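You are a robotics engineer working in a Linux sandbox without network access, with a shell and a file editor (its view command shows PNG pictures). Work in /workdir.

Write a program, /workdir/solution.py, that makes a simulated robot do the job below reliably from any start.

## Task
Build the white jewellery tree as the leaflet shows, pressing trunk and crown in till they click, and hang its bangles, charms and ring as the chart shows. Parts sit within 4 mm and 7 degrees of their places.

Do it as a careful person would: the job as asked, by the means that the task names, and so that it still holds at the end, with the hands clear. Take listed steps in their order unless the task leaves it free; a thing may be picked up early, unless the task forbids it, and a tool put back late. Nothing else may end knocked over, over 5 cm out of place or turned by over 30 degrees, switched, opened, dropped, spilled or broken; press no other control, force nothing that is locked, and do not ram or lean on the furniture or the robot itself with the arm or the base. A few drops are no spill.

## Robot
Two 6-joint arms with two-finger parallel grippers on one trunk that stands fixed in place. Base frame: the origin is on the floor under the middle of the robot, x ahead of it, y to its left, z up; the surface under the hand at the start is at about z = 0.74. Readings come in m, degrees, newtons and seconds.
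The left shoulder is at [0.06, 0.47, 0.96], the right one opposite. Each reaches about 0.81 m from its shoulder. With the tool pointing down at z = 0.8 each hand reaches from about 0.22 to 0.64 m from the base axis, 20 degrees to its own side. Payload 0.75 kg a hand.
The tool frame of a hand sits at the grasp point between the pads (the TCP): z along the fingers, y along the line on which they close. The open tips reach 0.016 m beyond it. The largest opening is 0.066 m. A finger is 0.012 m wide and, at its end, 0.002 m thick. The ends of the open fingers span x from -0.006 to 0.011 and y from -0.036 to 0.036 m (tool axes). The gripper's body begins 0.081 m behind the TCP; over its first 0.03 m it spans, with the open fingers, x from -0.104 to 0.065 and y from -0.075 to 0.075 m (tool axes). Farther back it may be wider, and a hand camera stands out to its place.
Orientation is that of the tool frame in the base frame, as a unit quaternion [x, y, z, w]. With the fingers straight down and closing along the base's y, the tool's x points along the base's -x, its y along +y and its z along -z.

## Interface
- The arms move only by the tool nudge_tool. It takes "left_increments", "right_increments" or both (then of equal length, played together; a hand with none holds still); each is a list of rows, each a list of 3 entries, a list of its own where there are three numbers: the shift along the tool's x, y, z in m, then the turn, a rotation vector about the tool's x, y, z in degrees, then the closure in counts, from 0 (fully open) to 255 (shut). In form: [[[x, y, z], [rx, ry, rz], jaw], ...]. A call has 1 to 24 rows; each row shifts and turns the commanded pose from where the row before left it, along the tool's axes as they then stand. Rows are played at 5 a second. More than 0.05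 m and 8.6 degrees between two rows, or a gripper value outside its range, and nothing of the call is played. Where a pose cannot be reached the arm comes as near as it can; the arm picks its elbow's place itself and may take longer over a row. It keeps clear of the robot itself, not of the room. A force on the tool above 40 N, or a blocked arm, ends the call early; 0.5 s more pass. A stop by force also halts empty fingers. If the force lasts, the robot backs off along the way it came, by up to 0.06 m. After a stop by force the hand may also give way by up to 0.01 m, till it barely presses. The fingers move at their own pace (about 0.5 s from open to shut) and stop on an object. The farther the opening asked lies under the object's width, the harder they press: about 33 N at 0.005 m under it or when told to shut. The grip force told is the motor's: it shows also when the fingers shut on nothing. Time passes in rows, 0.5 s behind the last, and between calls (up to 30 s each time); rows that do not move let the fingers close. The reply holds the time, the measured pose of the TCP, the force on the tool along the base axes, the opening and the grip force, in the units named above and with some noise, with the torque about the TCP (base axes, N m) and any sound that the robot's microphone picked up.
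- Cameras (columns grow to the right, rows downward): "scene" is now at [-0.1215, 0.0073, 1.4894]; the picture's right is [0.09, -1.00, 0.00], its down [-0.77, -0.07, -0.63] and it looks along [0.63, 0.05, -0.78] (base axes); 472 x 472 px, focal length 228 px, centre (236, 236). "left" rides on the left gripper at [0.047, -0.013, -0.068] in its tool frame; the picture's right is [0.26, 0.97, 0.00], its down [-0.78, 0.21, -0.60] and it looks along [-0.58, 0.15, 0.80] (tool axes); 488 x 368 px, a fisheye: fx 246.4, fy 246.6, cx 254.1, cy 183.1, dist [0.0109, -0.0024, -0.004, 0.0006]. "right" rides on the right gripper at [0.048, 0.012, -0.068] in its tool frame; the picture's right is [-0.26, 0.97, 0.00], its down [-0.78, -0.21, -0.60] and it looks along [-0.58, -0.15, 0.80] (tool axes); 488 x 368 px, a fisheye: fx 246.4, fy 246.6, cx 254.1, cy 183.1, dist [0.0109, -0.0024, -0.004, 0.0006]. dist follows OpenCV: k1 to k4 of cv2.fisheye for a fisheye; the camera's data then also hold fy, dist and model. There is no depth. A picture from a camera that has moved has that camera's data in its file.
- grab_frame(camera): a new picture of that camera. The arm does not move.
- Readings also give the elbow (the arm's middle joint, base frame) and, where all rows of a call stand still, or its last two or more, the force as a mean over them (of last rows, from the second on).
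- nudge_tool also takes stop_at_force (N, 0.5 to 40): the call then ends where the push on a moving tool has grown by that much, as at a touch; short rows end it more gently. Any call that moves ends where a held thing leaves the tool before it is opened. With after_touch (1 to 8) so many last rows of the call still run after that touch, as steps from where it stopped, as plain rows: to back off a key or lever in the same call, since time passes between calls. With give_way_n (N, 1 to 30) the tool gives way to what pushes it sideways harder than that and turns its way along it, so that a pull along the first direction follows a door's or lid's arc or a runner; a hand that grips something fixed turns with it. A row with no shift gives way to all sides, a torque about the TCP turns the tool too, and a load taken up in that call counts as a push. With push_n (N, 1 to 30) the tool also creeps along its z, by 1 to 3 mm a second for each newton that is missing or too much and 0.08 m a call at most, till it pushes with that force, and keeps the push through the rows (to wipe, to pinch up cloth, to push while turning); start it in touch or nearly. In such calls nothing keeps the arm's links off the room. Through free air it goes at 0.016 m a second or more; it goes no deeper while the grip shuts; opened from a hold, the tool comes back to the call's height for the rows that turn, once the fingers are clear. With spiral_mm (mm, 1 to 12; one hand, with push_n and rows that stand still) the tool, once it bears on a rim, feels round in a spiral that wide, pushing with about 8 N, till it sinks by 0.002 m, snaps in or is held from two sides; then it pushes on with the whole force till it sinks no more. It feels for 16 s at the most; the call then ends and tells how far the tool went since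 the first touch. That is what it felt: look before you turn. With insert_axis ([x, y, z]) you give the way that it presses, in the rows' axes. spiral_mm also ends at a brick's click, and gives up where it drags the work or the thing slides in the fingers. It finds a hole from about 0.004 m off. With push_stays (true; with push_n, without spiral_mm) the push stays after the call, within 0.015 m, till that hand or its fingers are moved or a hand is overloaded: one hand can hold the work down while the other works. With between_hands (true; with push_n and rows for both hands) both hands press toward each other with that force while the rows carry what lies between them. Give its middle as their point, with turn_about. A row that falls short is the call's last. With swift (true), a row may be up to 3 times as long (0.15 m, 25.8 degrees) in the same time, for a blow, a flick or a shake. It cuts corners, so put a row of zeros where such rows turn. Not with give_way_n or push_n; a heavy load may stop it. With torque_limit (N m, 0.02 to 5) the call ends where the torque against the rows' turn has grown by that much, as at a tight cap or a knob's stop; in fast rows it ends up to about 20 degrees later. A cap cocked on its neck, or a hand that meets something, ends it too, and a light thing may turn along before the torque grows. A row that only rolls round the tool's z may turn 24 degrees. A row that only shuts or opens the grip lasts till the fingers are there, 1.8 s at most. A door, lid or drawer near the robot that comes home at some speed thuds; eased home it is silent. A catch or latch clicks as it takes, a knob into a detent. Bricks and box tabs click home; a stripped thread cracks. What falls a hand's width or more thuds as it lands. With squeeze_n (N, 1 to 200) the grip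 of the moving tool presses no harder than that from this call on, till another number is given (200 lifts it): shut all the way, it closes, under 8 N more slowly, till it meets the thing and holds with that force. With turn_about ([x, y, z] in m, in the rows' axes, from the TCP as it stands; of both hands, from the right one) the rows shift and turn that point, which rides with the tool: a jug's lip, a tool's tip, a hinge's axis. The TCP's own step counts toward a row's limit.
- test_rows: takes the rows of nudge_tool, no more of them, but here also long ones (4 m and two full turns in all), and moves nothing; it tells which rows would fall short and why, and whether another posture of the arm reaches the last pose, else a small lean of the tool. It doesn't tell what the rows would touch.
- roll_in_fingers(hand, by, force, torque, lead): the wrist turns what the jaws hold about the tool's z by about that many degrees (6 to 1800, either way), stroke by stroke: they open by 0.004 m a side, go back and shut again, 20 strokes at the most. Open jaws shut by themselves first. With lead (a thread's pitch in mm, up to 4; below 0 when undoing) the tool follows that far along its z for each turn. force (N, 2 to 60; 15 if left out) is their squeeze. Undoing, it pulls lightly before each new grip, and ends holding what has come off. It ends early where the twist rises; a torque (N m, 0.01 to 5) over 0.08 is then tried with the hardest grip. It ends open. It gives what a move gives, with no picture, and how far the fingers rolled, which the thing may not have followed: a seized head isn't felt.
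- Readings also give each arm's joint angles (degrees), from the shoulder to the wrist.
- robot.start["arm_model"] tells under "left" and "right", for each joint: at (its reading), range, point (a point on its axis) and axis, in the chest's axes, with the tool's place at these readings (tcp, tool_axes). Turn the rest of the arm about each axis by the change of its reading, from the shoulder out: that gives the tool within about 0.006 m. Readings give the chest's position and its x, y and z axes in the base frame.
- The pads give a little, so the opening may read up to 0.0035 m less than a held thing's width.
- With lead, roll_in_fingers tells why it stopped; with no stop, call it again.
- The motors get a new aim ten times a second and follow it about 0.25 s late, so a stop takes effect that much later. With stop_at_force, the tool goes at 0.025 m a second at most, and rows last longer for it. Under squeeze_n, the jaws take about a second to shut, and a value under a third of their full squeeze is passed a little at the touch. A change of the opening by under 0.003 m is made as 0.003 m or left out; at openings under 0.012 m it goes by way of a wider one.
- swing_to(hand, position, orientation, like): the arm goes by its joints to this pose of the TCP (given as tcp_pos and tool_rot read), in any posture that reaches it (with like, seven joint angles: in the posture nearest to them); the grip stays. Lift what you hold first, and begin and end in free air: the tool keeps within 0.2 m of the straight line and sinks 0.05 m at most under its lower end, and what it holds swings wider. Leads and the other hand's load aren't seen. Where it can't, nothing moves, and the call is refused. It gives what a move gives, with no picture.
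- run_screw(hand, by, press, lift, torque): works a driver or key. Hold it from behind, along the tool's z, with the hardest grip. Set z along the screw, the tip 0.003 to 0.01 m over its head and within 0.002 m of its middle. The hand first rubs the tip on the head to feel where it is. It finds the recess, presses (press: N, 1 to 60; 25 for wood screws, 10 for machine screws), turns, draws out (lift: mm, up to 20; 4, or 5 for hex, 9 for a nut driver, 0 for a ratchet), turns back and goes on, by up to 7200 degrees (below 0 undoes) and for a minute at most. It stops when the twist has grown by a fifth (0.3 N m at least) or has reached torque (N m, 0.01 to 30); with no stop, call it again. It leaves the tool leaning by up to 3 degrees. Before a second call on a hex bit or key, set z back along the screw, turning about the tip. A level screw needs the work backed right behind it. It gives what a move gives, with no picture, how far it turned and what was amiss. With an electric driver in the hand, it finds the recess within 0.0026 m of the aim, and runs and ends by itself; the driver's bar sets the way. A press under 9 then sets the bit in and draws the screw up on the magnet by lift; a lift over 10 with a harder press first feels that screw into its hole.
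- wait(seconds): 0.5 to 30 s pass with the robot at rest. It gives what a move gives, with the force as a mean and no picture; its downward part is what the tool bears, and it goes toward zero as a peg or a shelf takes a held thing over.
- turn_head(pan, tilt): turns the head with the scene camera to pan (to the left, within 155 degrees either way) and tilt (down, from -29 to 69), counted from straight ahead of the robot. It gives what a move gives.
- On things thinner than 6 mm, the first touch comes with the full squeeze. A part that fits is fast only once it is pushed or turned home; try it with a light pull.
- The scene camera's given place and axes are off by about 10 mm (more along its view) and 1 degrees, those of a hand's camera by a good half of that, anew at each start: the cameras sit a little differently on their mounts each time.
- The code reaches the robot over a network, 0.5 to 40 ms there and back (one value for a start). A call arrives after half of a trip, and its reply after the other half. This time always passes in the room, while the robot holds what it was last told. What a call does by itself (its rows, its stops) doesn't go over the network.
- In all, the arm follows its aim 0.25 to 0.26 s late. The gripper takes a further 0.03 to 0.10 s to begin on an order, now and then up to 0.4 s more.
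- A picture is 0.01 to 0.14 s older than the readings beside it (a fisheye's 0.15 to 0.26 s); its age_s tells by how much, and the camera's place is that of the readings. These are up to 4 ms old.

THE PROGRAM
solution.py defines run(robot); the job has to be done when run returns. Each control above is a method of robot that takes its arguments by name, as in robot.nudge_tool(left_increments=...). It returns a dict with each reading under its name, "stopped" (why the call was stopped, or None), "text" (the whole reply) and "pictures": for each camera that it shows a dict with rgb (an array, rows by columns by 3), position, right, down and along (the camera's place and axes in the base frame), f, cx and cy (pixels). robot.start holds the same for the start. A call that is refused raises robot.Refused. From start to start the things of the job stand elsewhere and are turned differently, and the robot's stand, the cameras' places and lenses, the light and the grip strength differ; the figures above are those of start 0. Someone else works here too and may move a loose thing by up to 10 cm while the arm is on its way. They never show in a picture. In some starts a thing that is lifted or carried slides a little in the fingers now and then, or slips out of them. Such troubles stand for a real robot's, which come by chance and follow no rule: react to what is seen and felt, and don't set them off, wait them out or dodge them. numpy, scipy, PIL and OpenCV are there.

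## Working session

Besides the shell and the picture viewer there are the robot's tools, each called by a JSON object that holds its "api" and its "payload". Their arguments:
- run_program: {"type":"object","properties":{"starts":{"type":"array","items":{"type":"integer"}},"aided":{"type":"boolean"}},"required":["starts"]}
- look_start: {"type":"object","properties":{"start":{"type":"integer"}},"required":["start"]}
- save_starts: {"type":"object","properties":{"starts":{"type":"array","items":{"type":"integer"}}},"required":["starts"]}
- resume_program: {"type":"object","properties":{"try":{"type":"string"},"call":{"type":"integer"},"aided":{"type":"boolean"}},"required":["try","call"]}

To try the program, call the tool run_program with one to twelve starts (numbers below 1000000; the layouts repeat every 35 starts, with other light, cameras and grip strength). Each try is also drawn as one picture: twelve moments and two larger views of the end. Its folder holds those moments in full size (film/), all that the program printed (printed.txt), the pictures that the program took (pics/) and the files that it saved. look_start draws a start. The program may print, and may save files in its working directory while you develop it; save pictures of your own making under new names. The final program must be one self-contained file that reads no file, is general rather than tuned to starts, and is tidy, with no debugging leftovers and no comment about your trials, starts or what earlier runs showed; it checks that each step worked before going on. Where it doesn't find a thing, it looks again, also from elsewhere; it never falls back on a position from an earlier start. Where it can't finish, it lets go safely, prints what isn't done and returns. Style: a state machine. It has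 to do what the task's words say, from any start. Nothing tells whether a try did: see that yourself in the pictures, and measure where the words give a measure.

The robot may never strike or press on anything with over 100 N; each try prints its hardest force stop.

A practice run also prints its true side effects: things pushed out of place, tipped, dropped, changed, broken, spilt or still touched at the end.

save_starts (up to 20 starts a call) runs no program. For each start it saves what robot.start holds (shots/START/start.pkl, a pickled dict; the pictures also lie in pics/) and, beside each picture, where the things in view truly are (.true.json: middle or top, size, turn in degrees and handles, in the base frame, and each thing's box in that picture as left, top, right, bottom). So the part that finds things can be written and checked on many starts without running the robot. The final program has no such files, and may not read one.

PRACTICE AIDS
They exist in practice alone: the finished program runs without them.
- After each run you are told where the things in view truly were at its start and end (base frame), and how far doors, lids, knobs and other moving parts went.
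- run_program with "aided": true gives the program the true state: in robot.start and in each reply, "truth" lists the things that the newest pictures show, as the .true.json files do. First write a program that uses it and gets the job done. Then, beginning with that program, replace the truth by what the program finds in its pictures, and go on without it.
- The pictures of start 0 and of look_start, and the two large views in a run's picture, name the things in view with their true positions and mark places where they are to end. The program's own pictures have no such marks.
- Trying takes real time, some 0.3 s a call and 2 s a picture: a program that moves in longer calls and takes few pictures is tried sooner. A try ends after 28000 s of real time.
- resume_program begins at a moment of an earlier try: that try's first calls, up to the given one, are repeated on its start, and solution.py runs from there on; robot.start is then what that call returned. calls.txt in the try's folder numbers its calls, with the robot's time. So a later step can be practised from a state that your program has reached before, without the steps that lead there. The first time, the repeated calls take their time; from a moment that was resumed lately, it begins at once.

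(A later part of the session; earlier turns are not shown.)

```bash
cd /workdir; python3 - <<'E'
import cv2,numpy as np
a=[cv2.imread('runs/026_start74/film/'+f) for f in ('06_1157s.png','07_1426s.png','11_3354s.png')]
print(a[0].shape)
cv2.imwrite('tmp/a.png',np.hstack(a))
E
cat src/scene.py
```

```text
(400, 640, 3)


# ---------------------------------------------------------------- the scene

SIGHT = unit([-0.26, 0, 0.96])


def posture_cost(q, room):
    """Dislike of joint limits, a straight wrist and a stretched elbow; endless beyond the limits."""
    cost = 2 * ramp(room, rad(12), 0) + 2 * ramp(np.abs(q[..., 4]), rad(20), rad(5)) + 8 * ramp(q[..., 2], rad(42), rad(26))
    return np.where((room > 0) & (np.abs(q[..., 4]) > 1.5 * STRAIGHT_WRIST), cost, np.inf)


def viewpoints(arm, target, distances):
    """Random tool poses from which a hand's camera faces a point, and their lines of sight."""
    tools = random_poses(len(distances))
    sights = tools[:, :3, :3] @ SIGHT
    return shifted(tools, target - sights * distances[:, None] - tools[:, :3, :3] @ arm.mount[:3, 3]), sights


class Scene:
    """Both arms, and all that they have seen of the table."""

    def __init__(self, robot):
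        self.robot = robot
        self.arms = [Arm(robot, hand) for hand in HANDS]
        self.arms[0].other, self.arms[1].other = self.arms[::-1]
        self.tray = Node(pose([0.45, 0, TABLE]), tray_shape())
        self.foot = Node(pose(mm(*FOOT_PLACE)), foot_shape(), self.tray).doubt([1, 1, 0.05], [0.02, 0.02, 0.5])
        self.room = [Node(np.eye(4), stand_shape()), Node(np.eye(4), surroundings_shape(), self.tray)]
        self.parts, self.signs, self.misfits = kit(self.foot), [], 0

    def bodies(self):
        return [self.tray, self.foot] + self.signs + [part for part in self.parts if part.found]

    def space(self, arm, without=None, alone=False):
        """The room that an arm has; `alone` leaves out the other arm, which can be moved away."""
        other = arm.other
        left_out = (without, arm.held, other.held if alone else None)
        beads = [body.beads for body in self.bodies() if body not in left_out]
        boxes = [(inv(body.T @ pose(box[:3])), box[3:], apply(body.T, box[:3])[2] + box[5])
                 for body in self.bodies() + self.room if not len(body.shape.beads) for box in body.shape.boxes]
        load, brink = None, -np.inf
        if arm.held and arm.held is not without:
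            load = np.c_[apply(arm.held.local, arm.held.shape.beads[:, :3]), arm.held.shape.beads[:, 3]]
            brink = self.tray.T[0, 3] - 0.11
        return Space(arm, np.vstack(beads + ([] if alone else [other.beads()])), boxes, load, brink)

    def solids(self):
        """The space that all known things take up, without the robot."""
        return self.space(self.arms[0], alone=True)

    def move(self, arm, goal):
        """Bring an arm to a posture through free air, sending the other away if it is in the way."""
        space, other = self.space(arm), arm.other
        crowded = space.room(goal[None]) < min(0.02, self.space(arm, alone=True).room(goal[None])[0] - 0.001)
        path = None if crowded and not other.held else space.route(goal)
        if path is None and not other.held and norm(other.q - PARKED) > 0.2:
            other.travel(self.space(other).route(PARKED) or [other.q], stay=True)
            path = self.space(arm).route(goal)
        if path is None:
            raise Setback(f"the {arm.hand} arm has no free way")
        arm.way_out = []
        arm.travel(path, stay=True)

    # Looking

    def picture(self, camera, node=None, balance=(1, 1, 1)):
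        view = View(self.robot.grab_frame(camera=camera)["pictures"][camera], node, balance)
        for arm in self.arms:
            for corners in arm.gripper.pieces(arm.opening)[:5 if arm.hand == camera else None]:
                view.cover(apply(arm.tool.T, corners))
            if arm.hand != camera:
                links, cube = arm.links(arm.q)[:, :3], 0.04 * grid(*[(-1, 1)] * 3)
                for a, b in ((SHOULDER[arm.hand], links[0]), (links[0], links[-2]), links[-2:]):
                    view.cover(np.vstack([a + cube, b + cube]))
        return view

    def look(self, arm):
        """Take a picture with a hand, and learn from the fixed things in it where the hand is."""
        view = self.picture(arm.hand, arm.camera_node(), arm.balance)
        stem = [self.foot] + [part for part in self.parts if part.placed and part.clicks]
        play = 0.05 if self.foot.share > 0.65 else 1.0
        self.foot.loosen((play, play, 0), (0, 0, 0.7 * play), self.foot.T)
        for part in stem[1:]:
            part.loosen(0.05, 0.1, part.T)
        if locate([(view, mark) for mark in [self.tray] + stem], [view.node] + stem, self.bodies(), 0.38, 12):
            arm.learn(view.node)
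            self.misfits = self.misfits + 1 if self.foot.share < 0.5 else self.misfits // 2
        else:
            self.misfits += view.sees(apply(self.tray.T, self.tray.shape.samples[:, :3]), 0.4).mean() > 0.15
        view.node, view.arm = arm.camera_node(), arm
        if len(arm.whites) < 150:
            arm.whites += white_samples(view, self.foot)
        return view

    def vantage(self, arm, points, distance, dislike, height=0.0, coming=()):
        """A posture in free air from which the hand's camera sees some points, or None.

        It keeps well clear of the other arm's coming postures, and looks past the first of them.
        """
        stretch = random.uniform(0, 1, 3000) ** 2
        tools, sights = viewpoints(arm, points.mean(0), distance * (1 + stretch))
        q, room = arm.solve(tools)
        cost = posture_cost(q, room) + 2 * norm((q - arm.q) * LEVERS, axis=2) + (dislike(sights) + 3 * stretch)[:, None]
        q, cost = q[np.arange(len(q)), cost.argmin(1)], cost.min(1)
        cost[apply_each(tools, np.vstack(arm.gripper.pieces(FULL_OPENING)))[..., 2].min(1) < TABLE + height] = np.inf
        spaces = [self.space(arm)] + [Space(arm, arm.other.beads(each), []) for each in coming]
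        best, least = None, np.inf
        for rank, some in enumerate(np.argsort(cost)[:600].reshape(15, -1)):
            some = some[cost[some] < least - 0.25 * rank]
            for space, margin in zip(spaces, [0.022] + [0.029] * len(coming)):
                some = some[space.room(q[some], FULL_OPENING) > margin]
            for k in some:
                seen = arm.field.shows(arm.field.pixels(apply(inv(tools[k] @ arm.mount), points)), 1.0)
                seen &= ~np.any([space.blocks((tools[k] @ arm.mount)[:3, 3], points) for space in spaces[:2]], 0)
                total = cost[k] + (25 if len(coming) else 10) * np.mean(~seen)
                best, least = (q[k], total) if total < least else (best, least)
        dev.note("vantage", arm.hand, "%.1f" % least)
        return best

    def take_post(self, arm, *wishes):
        """Bring a hand to a vantage and open it; says whether there was one. Without one the arm is parked."""
        goal = self.vantage(arm, *wishes)
        self.move(arm, PARKED if goal is None else goal)
        if arm.jaw:
            arm.set_jaws(FULL_OPENING)
        return goal is not None

    def look_anew(self, arm, points, distance, views, height=0.0):
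        """A view down on some points from another side than earlier views had, or None."""
        middle = points.mean(0)
        earlier = [unit(middle - view.eye) for view in views if view.sees(middle, 2 * distance)]

        def dislike(sights):
            return 8 * np.abs(sights[:, 2] + 0.9) + sum(4 * ramp(norm(sights - old, axis=1), 0.7, 0) for old in earlier)

        return self.look(arm) if self.take_post(arm, points, distance, dislike, height) else None

    def watch(self, part, *arms, beside=(), starts=(), stray=4):
        """Fit a part, and others beside it, to new pictures; says how well they bear it out."""
        views, parent = [self.look(arm) for arm in arms], part.parent
        for view in views:
            if view.arm.held is part:
                part.attach(view.node)
        bodies = [part, *beside]
        share = locate(list(itertools.product(views, bodies)), bodies + [view.node for view in views],
                       self.bodies(), part.least_share, 8, starts, stray)
        for view in views if share else ():
            view.arm.learn(view.node)
        part.attach(parent)
        return share


def locate(pairs, free, occluders, least_share, least_weight, starts=(), stray=1):
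    """Fit nodes, searching within the doubt of the first; gives the share of it that edges bear out.

    Where that fits poorly, the first node may stray by so many times its doubt, if it gains well by that.
    If it is not seen, the share is 0 and the nodes stay as they were.
    """
    node, saved, doubt = free[0], [each.local for each in free], free[0].cov
    outlines = [o for o in (Outline(view, body, occluders) for view, body in pairs) if len(o.uv)]
    if not outlines:
        return 0.0
    slopes = np.vstack([o.slopes(node) for o in outlines])
    blur, results = np.sqrt(np.mean(dot(slopes @ doubt, slopes))), []
    for scale in sorted({1, stray}):
        steps = [np.zeros(6), *starts]
        if scale > 1 and max(result[1] for result in results) > 0.6:
            break
        if blur * scale > 3:
            guesses = 1.3 * scale * random.multivariate_normal(np.zeros(6), doubt, 3000)
            steps += list(guesses[np.argsort(-search(outlines, node, guesses, 4))[:4]])
        for step in steps:
            node.cov = doubt * scale ** 2
            fitted, cov = fit(pairs, free, occluders, (12, 8, 4, 2.5) if blur * scale > 2 else (6, 3), step)
            share, weight = agreement(fitted, node if node.shape else None)
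            share *= weight > least_weight
            results.append((share - max(0.12, 12 / (weight + 1)) * (scale > 1), share, fitted, cov, [each.local for each in free]))
            for each, local in zip(free, saved):
                each.local, node.cov = local, doubt
            if share > 0.7 and not len(starts):
                break
    merit, share, fitted, cov, poses = max(results, key=lambda result: result[0])
    dev.note("locate", getattr(node, "name", "camera"), "blur %.1f share %.2f w %.0f" % (blur, share, agreement(fitted, node if node.shape else None)[1]), merit > least_share, "STRAY from %.2f" % results[0][1] if merit < share else "", twist(inv(saved[0]) @ poses[0]) * U, np.sqrt(np.diag(cov))[:6] * U, "|", *["%.2f/%.0f" % agreement(fitted, b) for b in dict.fromkeys(b for _, b in pairs) if b is not node])
    dev.show(list(dict.fromkeys(v for v, _ in pairs))[-2:], fitted, getattr(node, "name", "camera"))
    for _, body in pairs:
        borne_out, weight = agreement(fitted, body)
        body.share = borne_out if weight > 25 else 1
    if merit <= least_share:
        return 0.0
    for k, each in enumerate(free):
        each.local, each.cov = poses[k], cov[6 * k:6 * k + 6, 6 * k:6 * k + 6]
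    return share


def white_samples(view, foot):
    """Colours of the white foot's top, scaled to their mean."""
    points = apply(foot.T, grid(mm(-45, -25, 15, 30), np.linspace(-0.08, 0.08, 10), [0]))
    uv = view.project(points)
    colours = np.float32(view.raw[view.cells(uv[view.shows(uv, 1.0)])])
    colours = colours[(colours.min(1) > 70) & (colours.max(1) < 252)]
    return list(colours.mean(1, keepdims=True) / colours)
```

View /workdir/tmp/a.png

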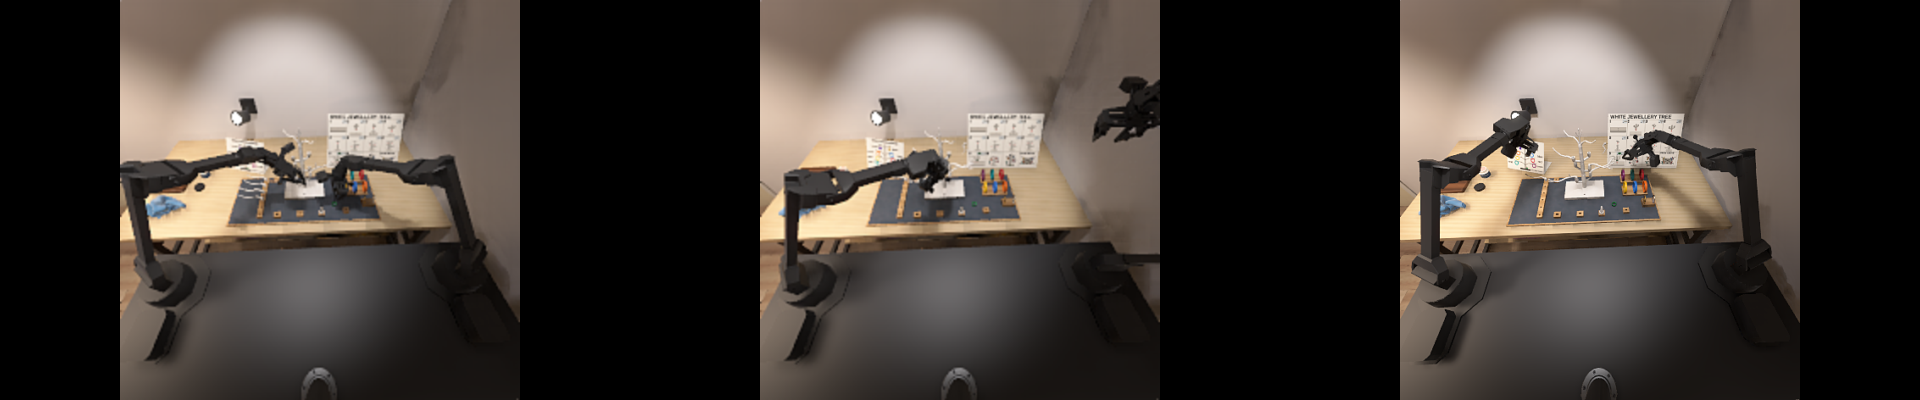

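```bash
cd /workdir; cat src/arm.py
```

```text
# ------------------------------------------------------------------ an arm

class Setback(Exception):
    """A step has not worked; the state machine decides how to go on."""


LEVERS = np.array([0.65, 0.65, 0.45, 0.15, 0.2, 0.08])
PARKED = rad([-6, -20, 95, 0, 80, 0])
URGE, STRAIGHT_WRIST = rad([0.04, 0.15, 0.15]), rad(6)
STIFFNESS = np.array([250, 190, 420, 60, 60, 20])


def friction_lead(q, heading=0):
    """How far the aims of the three big joints have to lead them: they sag and drag the more, the more they bear."""
    fore = q[1] + q[2]
    reach = np.sin(q[1] + UPPER_LEAN), np.sin(fore), np.sin(fore) * np.cos(q[4]) + np.cos(fore) * np.sin(q[4]) * np.cos(q[3])
    load = np.array([[0, 0, 0], [0.52, 0.36, 0.12], [0, 0.75, 0.25]]) @ reach
    sag, drag = load * [0, 1.81, 0.49] + [0, 0.13, 0], np.abs(load) * [0, 1.12, 0.27] + [0.15, 0.38, 0.3]
    return rad(np.r_[heading * drag - sag, 0, 0, 0])


class Arm:
    """Drives one arm, and learns from its camera where the tool truly is.

    The errors are those of the arm's stand (6), of its joint readings (6), of the tool
    in the present posture (6) and of the camera's mount (6), kept by a Kalman filter.
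    """

    PLAY = slice(12, 18)
    SPREAD = np.r_[mm(15, 15, 3), rad([0.4, 0.4, 0.6]), rad([1, 1, 1, 2.5, 2, 2.5]),
                   mm(0.5, 0.5, 0.5), rad([0.15] * 3), mm(0.3, 0.5, 0.3), rad([0.2] * 3)]

    def __init__(self, robot, hand):
        self.robot, self.hand, self.gripper = robot, hand, Gripper(hand)
        self.errors, self.cov = np.zeros(24), np.diag(self.SPREAD ** 2)
        self.mount, self.field, self.whites = MOUNT[hand], None, [np.ones(3)] * 3
        self.tool, self.other, self.held, self.jaw = Node(np.eye(4)), None, None, 0
        self.q = read_joints(hand, robot.start)
        self.aim, self.heading, self.urge, self.way_out = self.q.copy(), np.zeros(3), np.zeros(3), []
        self.heard_click = self.heard_fall = False
        self.read(robot.start)

    @property
    def balance(self):
        return np.median(self.whites, 0)

    # What the readings mean

    def read(self, reply):
        q = read_joints(self.hand, reply)
        fade = np.ones(24)
        fade[self.PLAY] = 0.98 * math.exp(-norm(q - self.q) / 0.8)
        self.errors *= fade
        self.cov = self.cov * np.outer(fade, fade) + np.diag((1 - fade ** 2) * self.SPREAD ** 2)
        self.q, self.reply, self.opening = q, reply, reply[self.hand + "_opening"]
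        self.tool.local = self.tool_at(q)

    def _stand(self, errors):
        return pose(SHOULDER[self.hand]) @ untwist(errors) @ pose(-SHOULDER[self.hand])

    def tool_at(self, q, errors=None):
        errors = self.errors if errors is None else errors
        return self._stand(errors) @ forward(self.hand, q + errors[6:12]) @ untwist(errors[self.PLAY])

    def camera(self, errors=None):
        errors = self.errors if errors is None else errors
        return self.tool_at(self.q, errors) @ untwist(errors[18:]) @ self.mount

    def camera_slopes(self):
        back = inv(self.camera())
        return np.array([twist(back @ self.camera(self.errors + step)) / 1e-5 for step in 1e-5 * np.eye(24)]).T

    def camera_node(self):
        node, slopes = Node(self.camera()), self.camera_slopes()
        node.cov = slopes @ self.cov @ slopes.T
        return node

    def learn(self, seen):
        """Take in the camera pose that a picture has shown, fitted with camera_node as its prior."""
        for _ in range(2):
            slopes = self.camera_slopes()
            expected = slopes @ self.cov @ slopes.T
            gain = self.cov @ slopes.T @ np.linalg.inv(expected)
            self.errors += gain @ twist(inv(self.camera()) @ seen.T)
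        values, vectors = np.linalg.eigh(self.cov - gain @ (expected - seen.cov) @ gain.T)
        self.cov = vectors * np.maximum(values, 1e-9) @ vectors.T
        self.tool.local = self.tool_at(self.q)

    def solve(self, T):
        """Joint readings of both postures for true tool poses, and their room to the limits."""
        q, room = postures(self.hand, inv(self._stand(self.errors)) @ T @ inv(untwist(self.errors[self.PLAY])))
        return q - self.errors[6:12], room

    def follow(self, poses, like=None):
        """The joint path through tool poses, keeping the present posture or a given one."""
        path = [self.q if like is None else like]
        for choices in self.solve(np.array(poses))[0]:
            choices = path[-1] + (choices - path[-1] + np.pi) % (2 * np.pi) - np.pi
            path.append(choices[norm(choices - path[-1], axis=1).argmin()])
        return path[1:]

    def links(self, q):
        """Beads that fill the forearm and the wrist."""
        elbow, wrist, _, T = chain(self.hand, q + self.errors[6:12])
        centres = np.stack([elbow + s * (wrist - elbow) for s in np.linspace(0, 1, 8)]
                           + [wrist + 0.035 * T[..., :3, 2]], -2)
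        return np.concatenate([apply(self._stand(self.errors), centres), np.full(centres.shape[:-1] + (1,), 0.055)], -1)

    def beads(self, q=None):
        q, hand = self.q if q is None else q, self.gripper.beads(self.opening)
        return np.vstack([np.c_[apply(self.tool_at(q), hand[:, :3]), hand[:, 3] + 0.002], self.links(q)])

    # Moving

    def call(self, control, **arguments):
        try:
            reply = control(**arguments)
        except self.robot.Refused as refusal:
            raise Setback(f"a move of the {self.hand} arm was refused: {refusal}") from None
        self.read(reply)
        self.other.read(reply)
        sounds = str(reply.get("heard"))
        self.heard_click |= "snap" in sounds or "click" in sounds
        if "thud" in sounds:
            self.heard_fall = True
            self.ease()
            raise Setback("something has fallen")
        return reply

    def nudge(self, rows):
        return self.call(self.robot.nudge_tool, **{self.hand + "_increments": rows})

    def still(self, count):
        return [[[0, 0, 0], [0, 0, 0], self.jaw]] * count

    def swing(self, aim):
        T = forward(self.hand, aim)
        reply = self.call(self.robot.swing_to, hand=self.hand, position=T[:3, 3].tolist(),
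                          orientation=Rotation.from_matrix(T[:3, :3]).as_quat().tolist(),
                          like=np.insert(deg(aim), 2, 0).tolist())
        self.aim = np.array(aim)
        return reply

    def ease(self):
        """Command the pose at which the arm stays where it is without pressing."""
        self.heading = np.zeros(3)
        self.swing(self.q + friction_lead(self.q))

    def rest(self, rows=1):
        """Take the lead off the joints, so that the arm neither presses nor creeps."""
        self.heading = np.zeros(3)
        self.play([self.q + friction_lead(self.q)], rows)

    def play(self, aims, rest=0):
        """Command joint aims in turn: by rows, but by swings where the wrist passes through straight."""
        rows, skipped = [], 0
        for k, aim in enumerate(aims):
            if abs(aim[4]) < STRAIGHT_WRIST and skipped < 3 and np.abs(aim - self.aim).max() < rad(18) and k < len(aims) - 1:
                skipped += 1
            elif skipped or aim[4] * self.aim[4] < 0:
                self._send(rows)
                self._check(self.swing(aim))
                rows, skipped = [], 0
            else:
                distance, angle = gap(forward(self.hand, self.aim), forward(self.hand, aim))
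                poses = forward(self.hand, np.linspace(self.aim, aim, 2 + int(max(distance / 0.046, angle / 8))))
                steps = [twist(inv(A) @ B) for A, B in itertools.pairwise(poses)]
                rows += [[step[:3].tolist(), deg(step[3:]).tolist(), self.jaw] for step in steps]
                self.aim = np.array(aim)
        self._send(rows + self.still(rest))
        distance, angle = gap(forward(self.hand, self.aim), forward(self.hand, self.q))
        if distance > 0.1 or angle > 12 or abs(self.aim[3] - self.q[3]) > rad(90):
            self.ease()
            raise Setback(f"the {self.hand} arm has not followed its path")

    def _send(self, rows):
        for first in range(0, len(rows), 24):
            self._check(self.nudge(rows[first:first + 24]))

    def _check(self, reply):
        if reply["stopped"] or "out of reach" in reply["text"]:
            self.ease()
            raise Setback(reply["stopped"] or f"the {self.hand} arm has fallen short")

    def travel(self, path, pace=0.035, stay=False):
        """Go through joint waypoints, leading each big joint by what its friction takes.

        An arm that is to stay gives up that lead at the end, for it would creep on.
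        """
        aims, last, turned = [], self.q, self.q[:3]
        for a, b in itertools.pairwise([self.q] + list(path)):
            distance, angle = np.sum([gap(*pair) for pair in itertools.pairwise(self.tool_at(np.linspace(a, b, 5)))], 0)
            count = 1 + int(max(distance / pace, angle / 7.5, deg(np.abs(b - a).max()) / 12))
            for q in np.linspace(a, b, count + 1)[1:]:
                moved = np.abs(q[:3] - turned) > rad(0.1)
                heading = np.where(moved, np.sign(q[:3] - turned), self.heading)
                if heading[1] != self.heading[1] and not stay:
                    aims.append(last + friction_lead(last, 0.7 * heading))
                aims.append(q + friction_lead(q, heading))
                self.heading, turned, last = heading, np.where(moved, q[:3], turned), q
        self.urge, self.heading = np.zeros(3), self.heading * (not stay)
        self.play(aims + [aims[-1], last + friction_lead(last)] * stay, rest=1 + stay)
        dev.note("stay" if stay else "travel", self.hand, deg(q), deg(self.q - q), heading, deg(aims[-1] - q)[:3], "miss %.1f" % (1e3 * gap(self.tool_at(last), self.tool.T)[0]))
        self._expect(gap(self.tool_at(last), self.tool.T)[0] < (0.02 if stay else 0.01))

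    def _expect(self, arrived):
        if not arrived:
            self.rest()
            raise Setback(f"the {self.hand} arm is held up")

    def _miss(self, target, point):
        T = self.tool.T
        return np.r_[apply(target, point) - apply(T, point), 0.035 * rotvec(target[:3, :3] @ T[:3, :3].T)]

    def correct(self, target, point, stir=0, firm=False):
        """One small step that brings a point of the tool's frame to where a target pose puts it.

        The shoulder and elbow are rough when they turn back, so the wrist stands in where it can;
        a firm step is made from the shoulder. Stirring, the point also goes once round a small level circle.
        """
        miss, J = self._miss(target, point), jacobian(self.hand, self.q + self.errors[6:12])
        J = np.vstack([J[:3] + cross(J[3:].T, self.tool.T[:3, :3] @ point).T, 0.035 * J[3:]])
        options = []
        for shoulder, elbow in itertools.product((0, 1)[firm:], (0, 1)):
            A = J * [1, shoulder, elbow, 1, 1, 1]
            step = np.linalg.solve(A.T @ A + 5e-5 * np.eye(6), A.T @ miss)
            reversals = np.sum((np.sign(step[1:3]) != self.heading[1:]) * [shoulder, elbow])
            options.append((norm(A @ step - miss) + 5e-4 * reversals + 1e-4 * (shoulder + elbow), step))
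        step = min(options, key=lambda option: option[0])[1]
        before, lead, driven = self.q, (self.aim - self.q) * [1, 1, 1, 0.6, 0.6, 0.6], np.abs(step[:3]) > rad(0.02)
        usual = friction_lead(self.q, np.sign(step[:3]))
        for j in np.flatnonzero(driven):
            if np.sign(step[j]) != self.heading[j]:
                self.heading[j], self.urge[j] = np.sign(step[j]), 0
                lead[j] += 0.85 * (usual[j] - lead[j])
            else:
                lead[j] = usual[j] + self.heading[j] * self.urge[j] * URGE[j]
        A = J * [1, 0, 0, 1, 1, 1] * np.c_[[1, 1, 0.5, 1, 1, 1]]
        circle = stir * compass(6)[:6 * bool(stir)] @ np.linalg.solve(A.T @ A + 3e-3 * np.eye(6), A[:3].T).T
        self.play(self.q + step + lead + np.vstack([circle, np.zeros(6)]), rest=1)
        progress = (self.q - before)[:3] * self.heading / (np.abs(step[:3]) + 1e-9)
        self.urge = np.clip(self.urge + driven * ((progress < 0.3) - 3 * (progress > 0.7)), 0, 8)
        dev.note("settle", self.hand, miss * 1e3, "step", deg(step[:3]), "got", deg(self.q - before)[:3], "lead", deg(self.aim - self.q), self.urge)

    def settle(self, target, within=0.001, point=None, tries=5):
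        """Correct until a point that rides with the tool is where the target pose puts it."""
        point = np.zeros(3) if point is None else apply(inv(self.tool.T), point)
        for _ in range(tries):
            if norm(self._miss(target, point).reshape(2, 3), axis=1).max() < within:
                break
            self.correct(target, point)
        self._expect(norm(self._miss(target, point)[:3]) < within + 0.004)

    def glide(self, target, within=None, point=None, pace=0.012):
        """Move the tool in a straight line; with a tolerance, settle there."""
        start = self.tool.T
        count = 1 + int(gap(start, target)[0] / pace)
        self.travel(self.follow([blend(start, target, (k + 1) / count) for k in range(count)]), 1.2 * pace)
        if within:
            self.settle(target, within, point)

    def withdraw(self):
        """Go through the tool poses that lead from close quarters back into free air."""
        while self.way_out:
            self.glide(self.way_out.pop(0), pace=0.007)
            if not self.way_out:
                self.rest()

    def push(self, target, force):
        """Aim at a tool pose, with each joint wound up by its share of a force."""
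        q = self.follow([target])[0]
        lead = jacobian(self.hand, q)[:3].T @ force / STIFFNESS
        self.heading = np.sign(q - self.q)[:3]
        share = np.clip((q - self.q)[:3] / rad(0.3), -1, 1)
        share[1] = self.heading[1] = 1
        self.play([q + lead + friction_lead(q, share)], rest=1)

    def set_jaws(self, opening, rest=3):
        self.jaw = int(np.clip(round(255 * (1 - opening / FULL_OPENING)), 0, 255))
        if rest:
            self.nudge(self.still(rest))


# --------------------------------------------------------------- free space

class Space:
    """What one arm has to keep clear of: beads, boxes and the table. A load is to stay ahead of the brink."""

    FAR = 0.03

    def __init__(self, arm, beads, boxes, load=None, brink=-np.inf):
        self.arm, self.beads, self.boxes, self.brink = arm, beads, boxes, brink
        self.load = np.zeros((0, 4)) if load is None else load
        groups = [beads[beads[:, 3] < 0.005], beads[(beads[:, 3] >= 0.005) & (beads[:, 3] < 0.02)],
                  beads[beads[:, 3] >= 0.02]]
        self.trees = [(cKDTree(group[:, :3]), np.r_[group[:, 3], 0]) for group in groups if len(group)]

    def from_boxes(self, points):
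        distance = points[..., 2] - TABLE
        for back, half, top in self.boxes:
            low = points[..., 2] < top + 0.09
            out = np.abs(apply(back, points[low])) - half
            distance[low] = np.minimum(distance[low], np.maximum(np.maximum(out[:, 0], out[:, 1]), out[:, 2]))
        return distance

    def from_solids(self, points, within=0.0):
        distance = self.from_boxes(points)
        for tree, sizes in self.trees:
            nearest, index = tree.query(points, distance_upper_bound=within + sizes.max() + self.FAR)
            distance = np.minimum(distance, nearest - sizes[index])
        return distance

    def around(self, points, radii):
        """The least room around each set of beads."""
        return (self.from_solids(points, np.max(radii)) - radii).min(-1)

    def hand_room(self, tools, opening):
        """The room around the gripper at each of some tool poses."""
        room, hand = [], self.arm.gripper.beads(opening)
        for T in np.array_split(tools, 1 + len(tools) // 200):
            least = (self.from_boxes(apply_each(T, hand[:, :3])) - hand[:, 3]).min(1)
            local = np.float32(self.beads[:, :3]) @ np.float32(T[:, :3, :3]) - np.float32(T[:, None, :3, 3] @ T[:, :3, :3])
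            out = np.abs(local - np.float32([-0.023, 0, -0.075])) - np.float32([0.093, 0.078, 0.094])
            i, k = np.nonzero(np.maximum(np.maximum(out[..., 0], out[..., 1]), out[..., 2]) < self.beads[:, 3] + self.FAR)
            np.minimum.at(least, i, self.arm.gripper.distance(local[i, k], opening) - self.beads[k, 3])
            room.append(least)
        return np.minimum(np.concatenate(room), self.FAR)

    def room(self, q, opening=None):
        """The room around the arm, the gripper and its load in each of some postures."""
        if not len(q):
            return np.zeros(0)
        tools, links = self.arm.tool_at(q), self.arm.links(q)
        room = np.minimum(self.hand_room(tools, self.arm.opening if opening is None else opening),
                          self.around(links[..., :3], links[..., 3]))
        if len(self.load):
            room = np.minimum(room, self.around(apply_each(tools, self.load[:, :3]), self.load[:, 3]))
        return room

    def blocks(self, eye, points):
        """Which points cannot be seen from the eye."""
        rays, centres = points - eye, self.beads[:, :3] - eye
        ahead = centres @ unit(rays).T
        along = np.clip(ahead, 0, norm(rays, axis=1) - 0.014)
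        hit = along * (2 * ahead - along) > np.c_[dot(centres, centres) - (self.beads[:, 3] + 0.003) ** 2]
        return hit.any(0) | (self.from_boxes(eye + np.linspace(0.1, 0.95, 18)[:, None, None] * rays) < 0).any(0)

    def way_clear(self, q):
        """Small steps from a posture out to where there is ample room."""
        way, room = [q], self.room(q[None])[0]
        while room < 0.026 and len(way) < 15:
            steps = np.clip(way[-1] + 0.01 * unit(random.normal(size=(60, 6))) / LEVERS, JOINT_LOW, JOINT_HIGH)
            rooms = self.room(steps)
            if rooms.max() < room + 0.0003:
                break
            way, room = way + [steps[rooms.argmax()]], rooms.max()
        return way

    def carried(self, q):
        """Where the load is in each of some postures."""
        return apply_each(self.arm.tool_at(q), np.vstack([self.load[::8, :3], PINCH])).mean(1)

    def tauten(self, path, advance):
        """Make a path of joint waypoints shorter and lower, as far as it stays free."""
        def toil(stops):
            q = np.vstack([np.linspace(a, b, 6) for a, b in itertools.pairwise(stops)])
            return norm(np.diff(q, axis=0) * LEVERS, axis=1) @ (self.carried(q[1:])[:, 2] - TABLE)

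        stops, path = [q for a, b in itertools.pairwise(path) for q in np.linspace(a, b, 4)[1:]], path[:1]
        while stops:
            skip = next(k for k in reversed(range(len(stops))) if not k or advance(path[-1], stops[k]) is stops[k])
            path, stops = path + [stops[skip]], stops[skip + 1:]
        for k in random.integers(1, len(path) - 1, 30) if len(path) > 2 and len(self.load) else ():
            a, old, b = path[k - 1:k + 2]
            slack = a + random.uniform() * (b - a) - old
            new = np.clip(old + slack * random.uniform(-0.2, 0.7, 6), JOINT_LOW, JOINT_HIGH)
            if toil([a, new, b]) < 0.98 * toil([a, old, b]) and advance(a, new) is new and advance(new, b) is b:
                path[k] = new
        return path[1:]

    def route(self, goal):
        """Joint waypoints to a goal, found by two random trees; None where there is no way."""
        ends, margin = np.array([self.arm.q, goal]), 0.025
        end_room, brink = np.maximum(self.room(ends), 0), min(self.brink, self.carried(ends)[:, 0].min() - 0.015)

        def advance(a, b):
            """The farthest free posture on the line from a to b."""
            line = np.linspace(a, b, 2 + int(norm((b - a) * LEVERS) / 0.012))
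            for chunk in np.array_split(line[1:], 1 + len(line) // 24):
                near_ends = end_room - 0.002 + 8 * margin * norm((chunk[:, None] - ends) * LEVERS, axis=2)
                safe = self.carried(chunk)[:, 0] > brink + 20 * (margin - 0.025)
                for q, free in zip(chunk, safe & (self.room(chunk) > np.minimum(margin, near_ends.min(1)))):
                    if not free:
                        return a
                    a = q
            return b

        if advance(ends[0], goal) is goal:
            return [goal]
        trees = [[self.way_clear(q)] for q in ends]
        for k in range(600):
            margin, ways = np.interp(k, (100, 500), (0.025, 0.007)), [None, None]
            detour = rad(random.normal([-8, -25, 8, 0, 0, 0], [20, 18, 25, 30, 35, 35])) * random.uniform(0.3, 1.6)
            target = np.clip(ends[0] + random.uniform(-0.1, 1.1) * (ends[1] - ends[0]) + detour, JOINT_LOW, JOINT_HIGH)
            for side in (k % 2, 1 - k % 2):
                way = trees[side][norm((np.array([way[-1] for way in trees[side]]) - target) * LEVERS, axis=1).argmin()]
                target = advance(way[-1], target)
                ways[side] = way + [target]
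                if target is not way[-1]:
                    trees[side].append(ways[side])
            if ways[0][-1] is ways[1][-1]:
                return self.tauten(ways[0] + ways[1][-2::-1], advance)
        return None
```

```bash
cd /workdir; cat src/plan.py; cat tmp/cz.py; cat tmp/lib.py
```

```text
# ---------------------------------------------------------- choosing grasps

JAW_SLACK, STANDOFF, LIFT, HANDOVER_COST = 0.012, 0.05, 0.04 * EZ, 8.0


def room_cost(room, least):
    return np.where(room > least, 2.5 * ramp(room, least + 0.005, least) + 0.7 * ramp(room, 0.02, 0), np.inf)


def lever_cost(grasps, pressed=False):
    """Dislike of holding a part far from its peg, which would make the peg jam."""
    pinch = apply_each(grasps["T"], PINCH[None])[:, 0]
    lever = norm(pinch[:, :2], axis=1) * (1 + pressed)
    return (lever / 0.016) ** 2 + 20 * ramp(lever, 0.038, 0.07) + pinch[:, 2] / 0.1


def present_grasp(arm):
    return np.array([(inv(arm.held.local), arm.opening + 0.002, 0, 0, 0)], GRASP)


def by_width(measure, poses, widths):
    """Apply a measure of room to poses in groups of the same jaw opening."""
    room = np.zeros(len(poses))
    for width in np.unique(widths):
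        room[widths == width] = measure(poses[widths == width], width)
    return room


class Planner:
    """Finds the cheapest chain of grasps that takes one part from where it is to its place."""

    ALOFT = pose([0, 0, 2.0])

    def __init__(self, scene, part, shunned=(), lenience=0.0):
        self.scene, self.part, self.shunned, self.lenience, self.known = scene, part, shunned, lenience, {}

    def grasps(self):
        """The part's grasps, and for one that is not held, more around those that have the most room."""
        grasps = [self.fitting(self.part.grasps(self.part.T[2, :3]))]
        for arm in self.scene.arms if not any(arm.held for arm in self.scene.arms) else ():
            grasps.append(self.roomiest(arm, self.fitting(jiggled(self.roomiest(arm, grasps[0], 30), 30)), 12))
        return np.concatenate(grasps)

    def fitting(self, grasps):
        """Those of some grasps for which the part's own shape leaves room."""
        own = Space(self.scene.arms[0], self.part.shape.beads + [0, 0, 2.0, 0], [])
        grasps = grasps[by_width(own.hand_room, self.ALOFT @ grasps["T"], grasps["width"]) > -0.0015]
        room = np.min([by_width(own.hand_room, backed(self.ALOFT @ grasps["T"], back), grasps["width"] + JAW_SLACK)
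                       for back in (0, 0.025)], 0)
        grasps["cost"] += 2 * ramp(room, 0.0055, 0.002)
        for T in self.shunned:
            grasps["cost"] += 4 * ramp(norm(grasps["T"][:, :3, 2] - T[:3, 2], axis=1), 0.5, 0.1)
        return grasps[room > 0.002]

    def roomiest(self, arm, grasps, count):
        tools = self.part.T @ grasps["T"]
        reach = arm.solve(tools)[1].max(1)
        grasps, tools, reach = (each[reach > -0.03] for each in (grasps, tools, reach))
        space, room = self.scene.space(arm, self.part, alone=True), 0.2 * reach
        for poses, slack in ((tools, JAW_SLACK), (tools, 0), (backed(tools, STANDOFF), JAW_SLACK), (shifted(tools, LIFT), 0)):
            alive = room > -0.012
            room[alive] = np.minimum(room[alive], by_width(space.hand_room, poses[alive], grasps["width"][alive] + slack))
        return grasps[np.argsort(0.0004 * grasps["cost"] - room)[:count]]

    def rate(self, arm, grasps, forms, dislikes, shifts, least):
        """Costs of holding the part in the best of some equivalent poses and shifting it from there.

        Gives, for each grasp, the cost, the part's pose and the joints at the first shift,
        where the hand also has to come or go along its fingers.
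        """
        tools, least = (forms[:, None] @ grasps["T"]).reshape(-1, 4, 4), least - self.lenience
        widths = np.tile(grasps["width"], len(forms))
        keys = np.c_[tools[:, :3].reshape(-1, 12), widths] @ np.sqrt(np.arange(2.5, 15))
        _, first, spread = np.unique(keys.round(7), return_index=True, return_inverse=True)
        tools, widths = tools[first], widths[first]
        stops = [shifted(tools, shift) for shift in shifts]
        stops += [backed(stops[0], back) for back in np.linspace(0, STANDOFF, 4)]
        q, room = arm.solve(np.array(stops))
        cost = (posture_cost(q, room).max(0) + 0.3 * norm((q[0] - arm.q) * LEVERS, axis=2)
                + np.where(np.abs(q - q[0]).max((0, 3)) < rad(45), 0, np.inf))
        q, cost = q[:, np.arange(len(tools)), cost.argmin(1)], cost.min(1)
        space, room = self.scene.space(arm, self.part, alone=True), np.where(np.isfinite(cost), 1.0, -1.0)
        for k, joints in enumerate(q):
            alive, slack = np.flatnonzero(room > least), JAW_SLACK * (k >= len(shifts))
            room[alive] = np.minimum(room[alive], by_width(space.room, joints[alive], widths[alive] + slack))
        cost = (cost + room_cost(room, least))[spread].reshape(len(forms), -1) + np.c_[dislikes]
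        form = cost.argmin(0)
        return cost.min(0), forms[form], q[0][spread].reshape(len(forms), -1, 6)[form, np.arange(len(grasps))]

    def lifts(self):
        """The shifts that take the part into the air: up, out from under things, or off the branch on which it hangs."""
        part = self.part
        for other in self.scene.parts:
            if not (part.peg or other.peg) and other.homeward and other.support.placed:
                offset = (part.T - other.goal)[:3, 3] @ other.support.T[:3, :3]
                if norm(other.way[1:] - offset, axis=1).min() < 7 * other.slack:
                    ahead = other.way[norm(other.way, axis=1) > norm(offset)]
                    return list((ahead[::-1] - offset) @ other.support.T[:3, :3].T)
        ways = [[LIFT]] + [[0.007 * EZ, 0.009 * EZ + aside, LIFT + aside] for aside in np.kron([[0.015], [0.035]], compass(12))]
        space, beads, steps = self.scene.space(self.scene.arms[0], part, alone=True), part.beads, np.linspace(0.25, 1, 4)[:, None]
        paths = [np.vstack([a + steps * (b - a) for a, b in itertools.pairwise([0 * LIFT] + way)]) for way in ways]
        costs = [ramp(space.around(path[path[:, 2] > 0.006, None] + beads[:, :3], beads[:, 3]), 0.003, -0.006).max()
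                 + 3 * norm(path[-1, :2]) for path in paths]
        return ways[0 if part.stands or part.parent else np.argmin(costs)]

    def shut_in_by(self, piece):
        """Whether a piece, once in its place, would leave the part only a few of its ways to be picked up."""
        counts, kept = [], (piece.parent, piece.local)
        for piece.parent, piece.local in (kept, piece.home):
            counts.append(sum(np.isfinite(self.picking(arm)[0]).sum() for arm in self.scene.arms))
        piece.parent, piece.local = kept
        return counts[1] < min(0.8 * counts[0], 40)

    def awkwardness(self, places):
        """Dislike of leaving the part at places that are crowded, or far off for one of the hands."""
        space, local = self.scene.space(self.scene.arms[0], self.part, alone=True), apply(inv(self.scene.tray.T), places)
        around = places[..., None, :] + np.kron([[0.025], [0.045], [0.065]], compass(12)) + 0.004 * EZ
        return 12 * np.mean(space.from_solids(around) < 0.003, -1) + 10 * local[..., 0] + 5 * np.abs(local[..., 1])

    def divert(self):
        """Bind the part for the handiest free stopover; says whether there is one."""
        scene, part, options = self.scene, self.part, []
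        space, beads = scene.space(scene.arms[0], part, alone=True), part.shape.beads
        beads, holds = beads[beads[:, 2] >= 0], []
        for arm in scene.arms:
            if arm.held is part:
                holds.append((arm, present_grasp(arm), 0))
            elif not arm.other.held:
                cost = self.picking(arm)[0] + self.grasps["cost"]
                best = varied(self.grasps, cost, 12)
                holds += [(arm, self.grasps[best], cost[best])] * bool(best)
        part.support = scene.tray
        for part.seat, dislike in part.stopovers():
            if (space.around(apply(part.goal, beads[:, :3]) + 0.012 * EZ, beads[:, 3]) > 0.008
                    and norm(space.beads[:, :3] - part.goal[:3, 3], axis=1).min() > 0.03):
                costs = [(cost + self.placing(arm, grasps)[0]).min() for arm, grasps, cost in holds]
                options.append((min(costs + [20]) + dislike + self.awkwardness(part.goal[:3, 3]), part.seat))
        part.support, part.seat = (scene.tray, min(options, key=lambda option: option[0])[1]) if options else part.home
        self.known = {}
        return bool(options)

    def picking(self, arm):
        cost, _, q = self.rate(arm, self.grasps, self.part.T[None], [0], [0 * LIFT] + self.lifts(), 0.0008)
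        return cost + self.part.stands * lever_cost(self.grasps), q

    def placing(self, arm, grasps):
        part = self.part
        turns, dislikes = part.endings()
        cost, form, q = self.rate(arm, grasps, part.goal @ turns, dislikes, part.way[::-1] @ part.support.T[:3, :3].T, 0.003)
        camera_above = (form @ grasps["T"])[:, 2, 0]
        return cost + bool(part.peg) * (lever_cost(grasps, part.clicks) + 0.5 + 0.5 * camera_above), form, q

    def onward(self, arm, depth):
        """For each grasp of an arm, the cost of getting the part to its place by so many handovers."""
        if (arm, depth) not in self.known:
            if depth:
                cost, later = np.full(len(self.grasps), np.inf), self.onward(arm.other, depth - 1)
                for k in varied(self.grasps, later, 5):
                    mixed = self.grasps["cost"] + random.uniform(0, 3, len(cost))
                    cost = np.minimum(cost, self.beside(arm.other, self.grasps[k], mixed) + later[k] + HANDOVER_COST)
            else:
                cost = self.placing(arm, self.grasps)[0] + self.grasps["cost"]
            self.known[arm, depth] = cost
        return self.known[arm, depth]

    def beside(self, giver, grasp, cost, most=250):
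        """Costs of the other hand's grasps, with the room that the giver's grasp leaves them."""
        beads = np.vstack([giver.gripper.beads(grasp["width"] + slack) for slack in (0, JAW_SLACK)])
        space = Space(giver.other, np.c_[apply(self.ALOFT @ grasp["T"], beads[:, :3]), beads[:, 3]], [])
        best, total = np.argsort(cost)[:min(most, np.isfinite(cost).sum())], np.full(len(cost), np.inf)
        room = by_width(space.hand_room, self.ALOFT @ self.grasps["T"][best], self.grasps["width"][best] + JAW_SLACK)
        total[best] = cost[best] + room_cost(room, max(0.008 - self.lenience, 0.005))
        return total

    def meeting(self, giver, given, taken):
        """The cost of a place in the air where both tools can take their poses on the part, and the joints there."""
        count, arms = 4000, (giver, giver.other)
        middle = self.scene.tray.T[0, 3]
        poses = random_poses(count, [middle - 0.17, -0.2, 0.86], [middle, 0.2, 1.08])
        cost, joints = 6 * (poses[:, 2, 3] - 0.86) + 3 * ramp(poses[:, 0, 3], middle - 0.09, middle - 0.17), []
        for arm, T in zip(arms, (given, taken)):
            q, room = arm.solve(np.array([backed(poses @ np.resize(T, poses.shape), back) for back in (0, STANDOFF)]))
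            each = (posture_cost(q, room).max(0) + 0.5 * norm((q[0] - arm.q) * LEVERS, axis=2)
                    + np.where(np.abs(q[1] - q[0]).max(2) < rad(40), 0, np.inf))
            joints.append(q[:, np.arange(count), each.argmin(1)])
            cost += each.min(1)
        best = np.argsort(cost)[:min(150, np.isfinite(cost).sum())]
        for arm, q in zip(arms, joints):
            space = self.scene.space(arm, self.part, alone=True)
            for stop in q:
                best = best[space.room(stop[best], 0.04) > 0.02]
        beads = self.part.shape.beads
        best = best[space.around(apply_each(poses[best], beads[:, :3]), beads[:, 3]) > 0.02] if len(best) else best
        return (cost[best[0]], joints[0][0, best[0]], joints[1][0, best[0]]) if len(best) else (np.inf, None, None)

    def showing_place(self, arm, sights):
        """Joints that hold the part where the other hand can look at it along one of some lines in the part's frame."""
        tools, along = viewpoints(arm.other, self.part.shape.beads[:, :3].mean(0), np.full(20000, 0.16))
        _, joints, _ = self.meeting(arm, inv(self.part.local), tools[(along @ sights.T).max(1) > 0.95])
        return arm.q if joints is None else joints

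    def way_back(self, arm):
        """Tool poses that lead an opened hand off the part, with the most room on the way."""
        tool, count = arm.tool.T, 80
        bends = unit(np.linspace(0, 1, count)[:, None, None] * random.normal(size=(count, 2, 3)) * [[0.25], [0.9]] - tool[:3, 2])
        tools = shifted(tool, np.cumsum(np.repeat(bends, (3, 5), 1), 1) * STANDOFF / 8)
        room = self.scene.space(arm).hand_room(tools.reshape(-1, 4, 4), arm.opening).reshape(count, -1)
        q, limits = arm.solve(tools)
        strain = (np.minimum(posture_cost(q, limits), 30) + 5 * np.abs(q - arm.q).max(3) ** 2).min(2).max(1)
        cost = 8 * (ramp(room, 0.01, -0.005) ** 2).sum(1) + 0.3 * strain + 0.5 * (bends @ tool[:3, 2]).sum(1)
        return list(tools[cost.argmin(), [2, -1]])

    def resting_place(self, arm):
        """Joints that hold the part, as flat as can be, a lift's height over a free place on the mat, or None."""
        tools = self.scene.tray.T @ random_poses(6000, mm(-130, -330, 0), mm(100, 330, 0))
        hand, load = arm.gripper.beads(arm.opening + JAW_SLACK), self.scene.space(arm).load
        beads = np.vstack([hand[::4], load[::2]])
        tools[:, 2, 3] = TABLE + MAT_TOP / 1e3 + 0.004 + LIFT[2] - (tools[:, 2, :3] @ beads[:, :3].T - beads[:, 3]).min(1)
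        q, room = arm.solve(np.array([tools, shifted(tools, -LIFT)]))
        middles = apply_each(tools, load[None, :, :3].mean(1))
        cost = 200 * middles[..., 2] + 2 * self.awkwardness(middles * [1, 1, 0] + (TABLE + MAT_TOP / 1e3) * EZ)
        cost = (posture_cost(q, room).max(0) + cost).ravel()
        q = q[0].reshape(-1, 6)[np.argsort(cost)[:min(300, np.isfinite(cost).sum())]]
        return next(iter(q[self.scene.space(arm).room(q) > 0.028]), None)

    def passing(self, giver, grasp, depths=(1, 2, 3)):
        """The cost of going on by handovers, the other hand's grasp and both arms' joints."""
        best = np.inf, None, None
        for depth in depths:
            if depth * HANDOVER_COST + 4 < best[0]:
                cost = self.beside(giver, grasp, self.onward(giver.other, depth - 1)) + HANDOVER_COST
                for k in varied(self.grasps, cost, 4):
                    if cost[k] + 2 < best[0]:
                        extra, *joints = self.meeting(giver, grasp["T"], self.grasps["T"][k])
                        best = min(best, (cost[k] + extra, self.grasps[k], joints), key=lambda plan: plan[0])
        return best

    def first_grasp(self):
        """The arm, grasp and joints with which to pick the part up, or None.

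        A lenient planner makes do with a grasp from which the part can only be laid down elsewhere.
        """
        picks = {arm: self.picking(arm) for arm in self.scene.arms}
        least, choice = np.inf, None
        for arm, (cost, q) in picks.items():
            if self.lenience and cost.min() + 60 < least:
                least, choice = cost.min() + 60, (arm, self.grasps[cost.argmin()], q[cost.argmin()])
                dev.cost = round(float(least), 1), -1
        for depth, arm in itertools.product(range(4), picks):
            cost, q = picks[arm]
            if cost.min() + depth * HANDOVER_COST + 4 * bool(depth) >= least:
                continue
            cost = cost + (self.grasps["cost"] if depth else self.onward(arm, 0))
            later = self.onward(arm.other, depth - 1) + HANDOVER_COST + 2 if depth else np.zeros(1)
            choices = varied(self.grasps, cost, 8 if depth else 1)
            if depth == 1:
                choices += [self.beside(arm.other, self.grasps[k], cost).argmin() for k in varied(self.grasps, later, 5)]
            for k in choices:
                if cost[k] + later.min() < least:
                    total = cost[k] + (self.passing(arm, self.grasps[k], [depth])[0] if depth else 0)
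                    if total < least:
                        least, choice = total, (arm, self.grasps[k], q[k])
                        dev.cost = round(float(least), 1), depth
        return choice


def varied(grasps, cost, count):
    """Indices of the cheapest grasps that differ well from one another."""
    cost, chosen = cost.copy(), []
    marks = np.c_[grasps["T"][:, :3, 2], (grasps["T"][:, :3, 3] + 0.008 * grasps["T"][:, :3, 2]) / 0.02]
    while len(chosen) < count and np.isfinite(cost).any():
        chosen.append(cost.argmin())
        cost += 4 * ramp(norm(marks - marks[chosen[-1]], axis=1), 1.2, 0.3)
        cost[chosen[-1]] = np.inf
    return chosen
exec(open('tmp/lib.py').read())
import re,collections
np.set_printoptions(suppress=True,precision=2,linewidth=200)
P=[];K=[]
for r in sys.argv[1:]:
    txt=open('runs/%s/out.txt'%r).read();tray=np.array(re.search(r'tray \[(.*)\]',txt)[1].split(),float)/1e3
    S=states(r);prev=None;k=0
    for e in entries(r):
        rep=e['rep']
        if isinstance(rep,str) or 'left_tcp_pos' not in rep: continue
        while k+1<len(S) and S[k+1][0]<e['n']: k+=1
        if e['name']=='nudge_tool':
            h=list(e['args'])[0].split('_')[0];rows=e['args'][h+'_increments']
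            if rows[0][2]==255 and prev[h+'_grip_force']>15 and prev[h+'_opening']>0.0005:
                T=pose(prev[h+'_tcp_pos'],Rotation.from_quat(prev[h+'_tool_rot']).as_matrix())
                for a,b,_ in rows:
                    T=T@untwist(np.r_[a,rad(b)])
                    if norm(a)>0.004: P.append(T[:3,3]-tray);K.append((S[k][1],(S[k][2] or ['x'])[0].split()[-1]))
        prev=rep
P=np.array(P)*1e3
for key in sorted(set(K)):
    p=P[[k==key for k in K]]
    if len(p)>150: print(key,len(p),'front %.2f back %.2f side %.2f'%((p[:,0]<-130).mean(),(p[:,0]>130).mean(),(abs(p[:,1])>350).mean()),np.percentile(p[:,2],[50,90,99]).round())
p=P;print(len(p),'front %.2f back %.2f side %.2f'%((p[:,0]<-130).mean(),(p[:,0]>130).mean(),(abs(p[:,1])>350).mean()),np.percentile(p[:,2],[50,90,99]).round())
import pickle,sys,time,json,os,glob
SRC=open('/workdir/src/ORDER').read().split()
for f in SRC: exec(compile(open(f'/workdir/src/{f}.py').read(),f'/workdir/src/{f}.py','exec'))
exec(open('/workdir/exp/draw.py').read())
def loadpics(run):
    L=pickle.load(open(run+'/log.pkl','rb'));out=[];last=None
    for e in L:
        if 'left_tcp_pos' in e['rep']: last=e
        if e['name']=='grab_frame':
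            c,p=list(e['rep']['pictures'].items())[0]; out.append(dict(cam=c,pic=p,rep=last['rep']))
    return out
exec(compile(open('/workdir/exp/dev.py').read(),'/workdir/exp/dev.py','exec'))
def entries(run):
    f=open(glob.glob('/workdir/runs/%s*'%run)[0]+'/log.pkl','rb')
    while True:
        try: yield Unpick(f).load()
        except EOFError: return
def relook(run,a,b):
    """job at checkpoint a, with the hand views logged up to call b"""
    job=dev.replay(run,a);sc=job.scene;views=[]
    class R:
        def grab_frame(s,camera): return e['rep']
    sc.robot=R()
    for e in entries(run):
        if e['n']>b: break
        if e['n']>a and isinstance(e['rep'],dict):
            if e['name']=='grab_frame':
                c=list(e['rep']['pictures'])[0];p=e['rep']['pictures'][c]
                if c!='scene': views.append(sc.look(sc.arms[HANDS.index(c)]));views[-1].n=e['n']
            elif 'left_tcp_pos' in e['rep']:
                for arm in sc.arms: arm.read(e['rep'])
    for v in views: v.set_balance(v.arm.balance)
    return job,views
def states(run):
    return [(int(l.split()[0]),l.split()[3],l.split('=====')[1].split(' wall')[0].split(None,1)[1:]) for l in open(glob.glob('/workdir/runs/%s*'%run)[0]+'/out.txt') if '=====' in l]
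```

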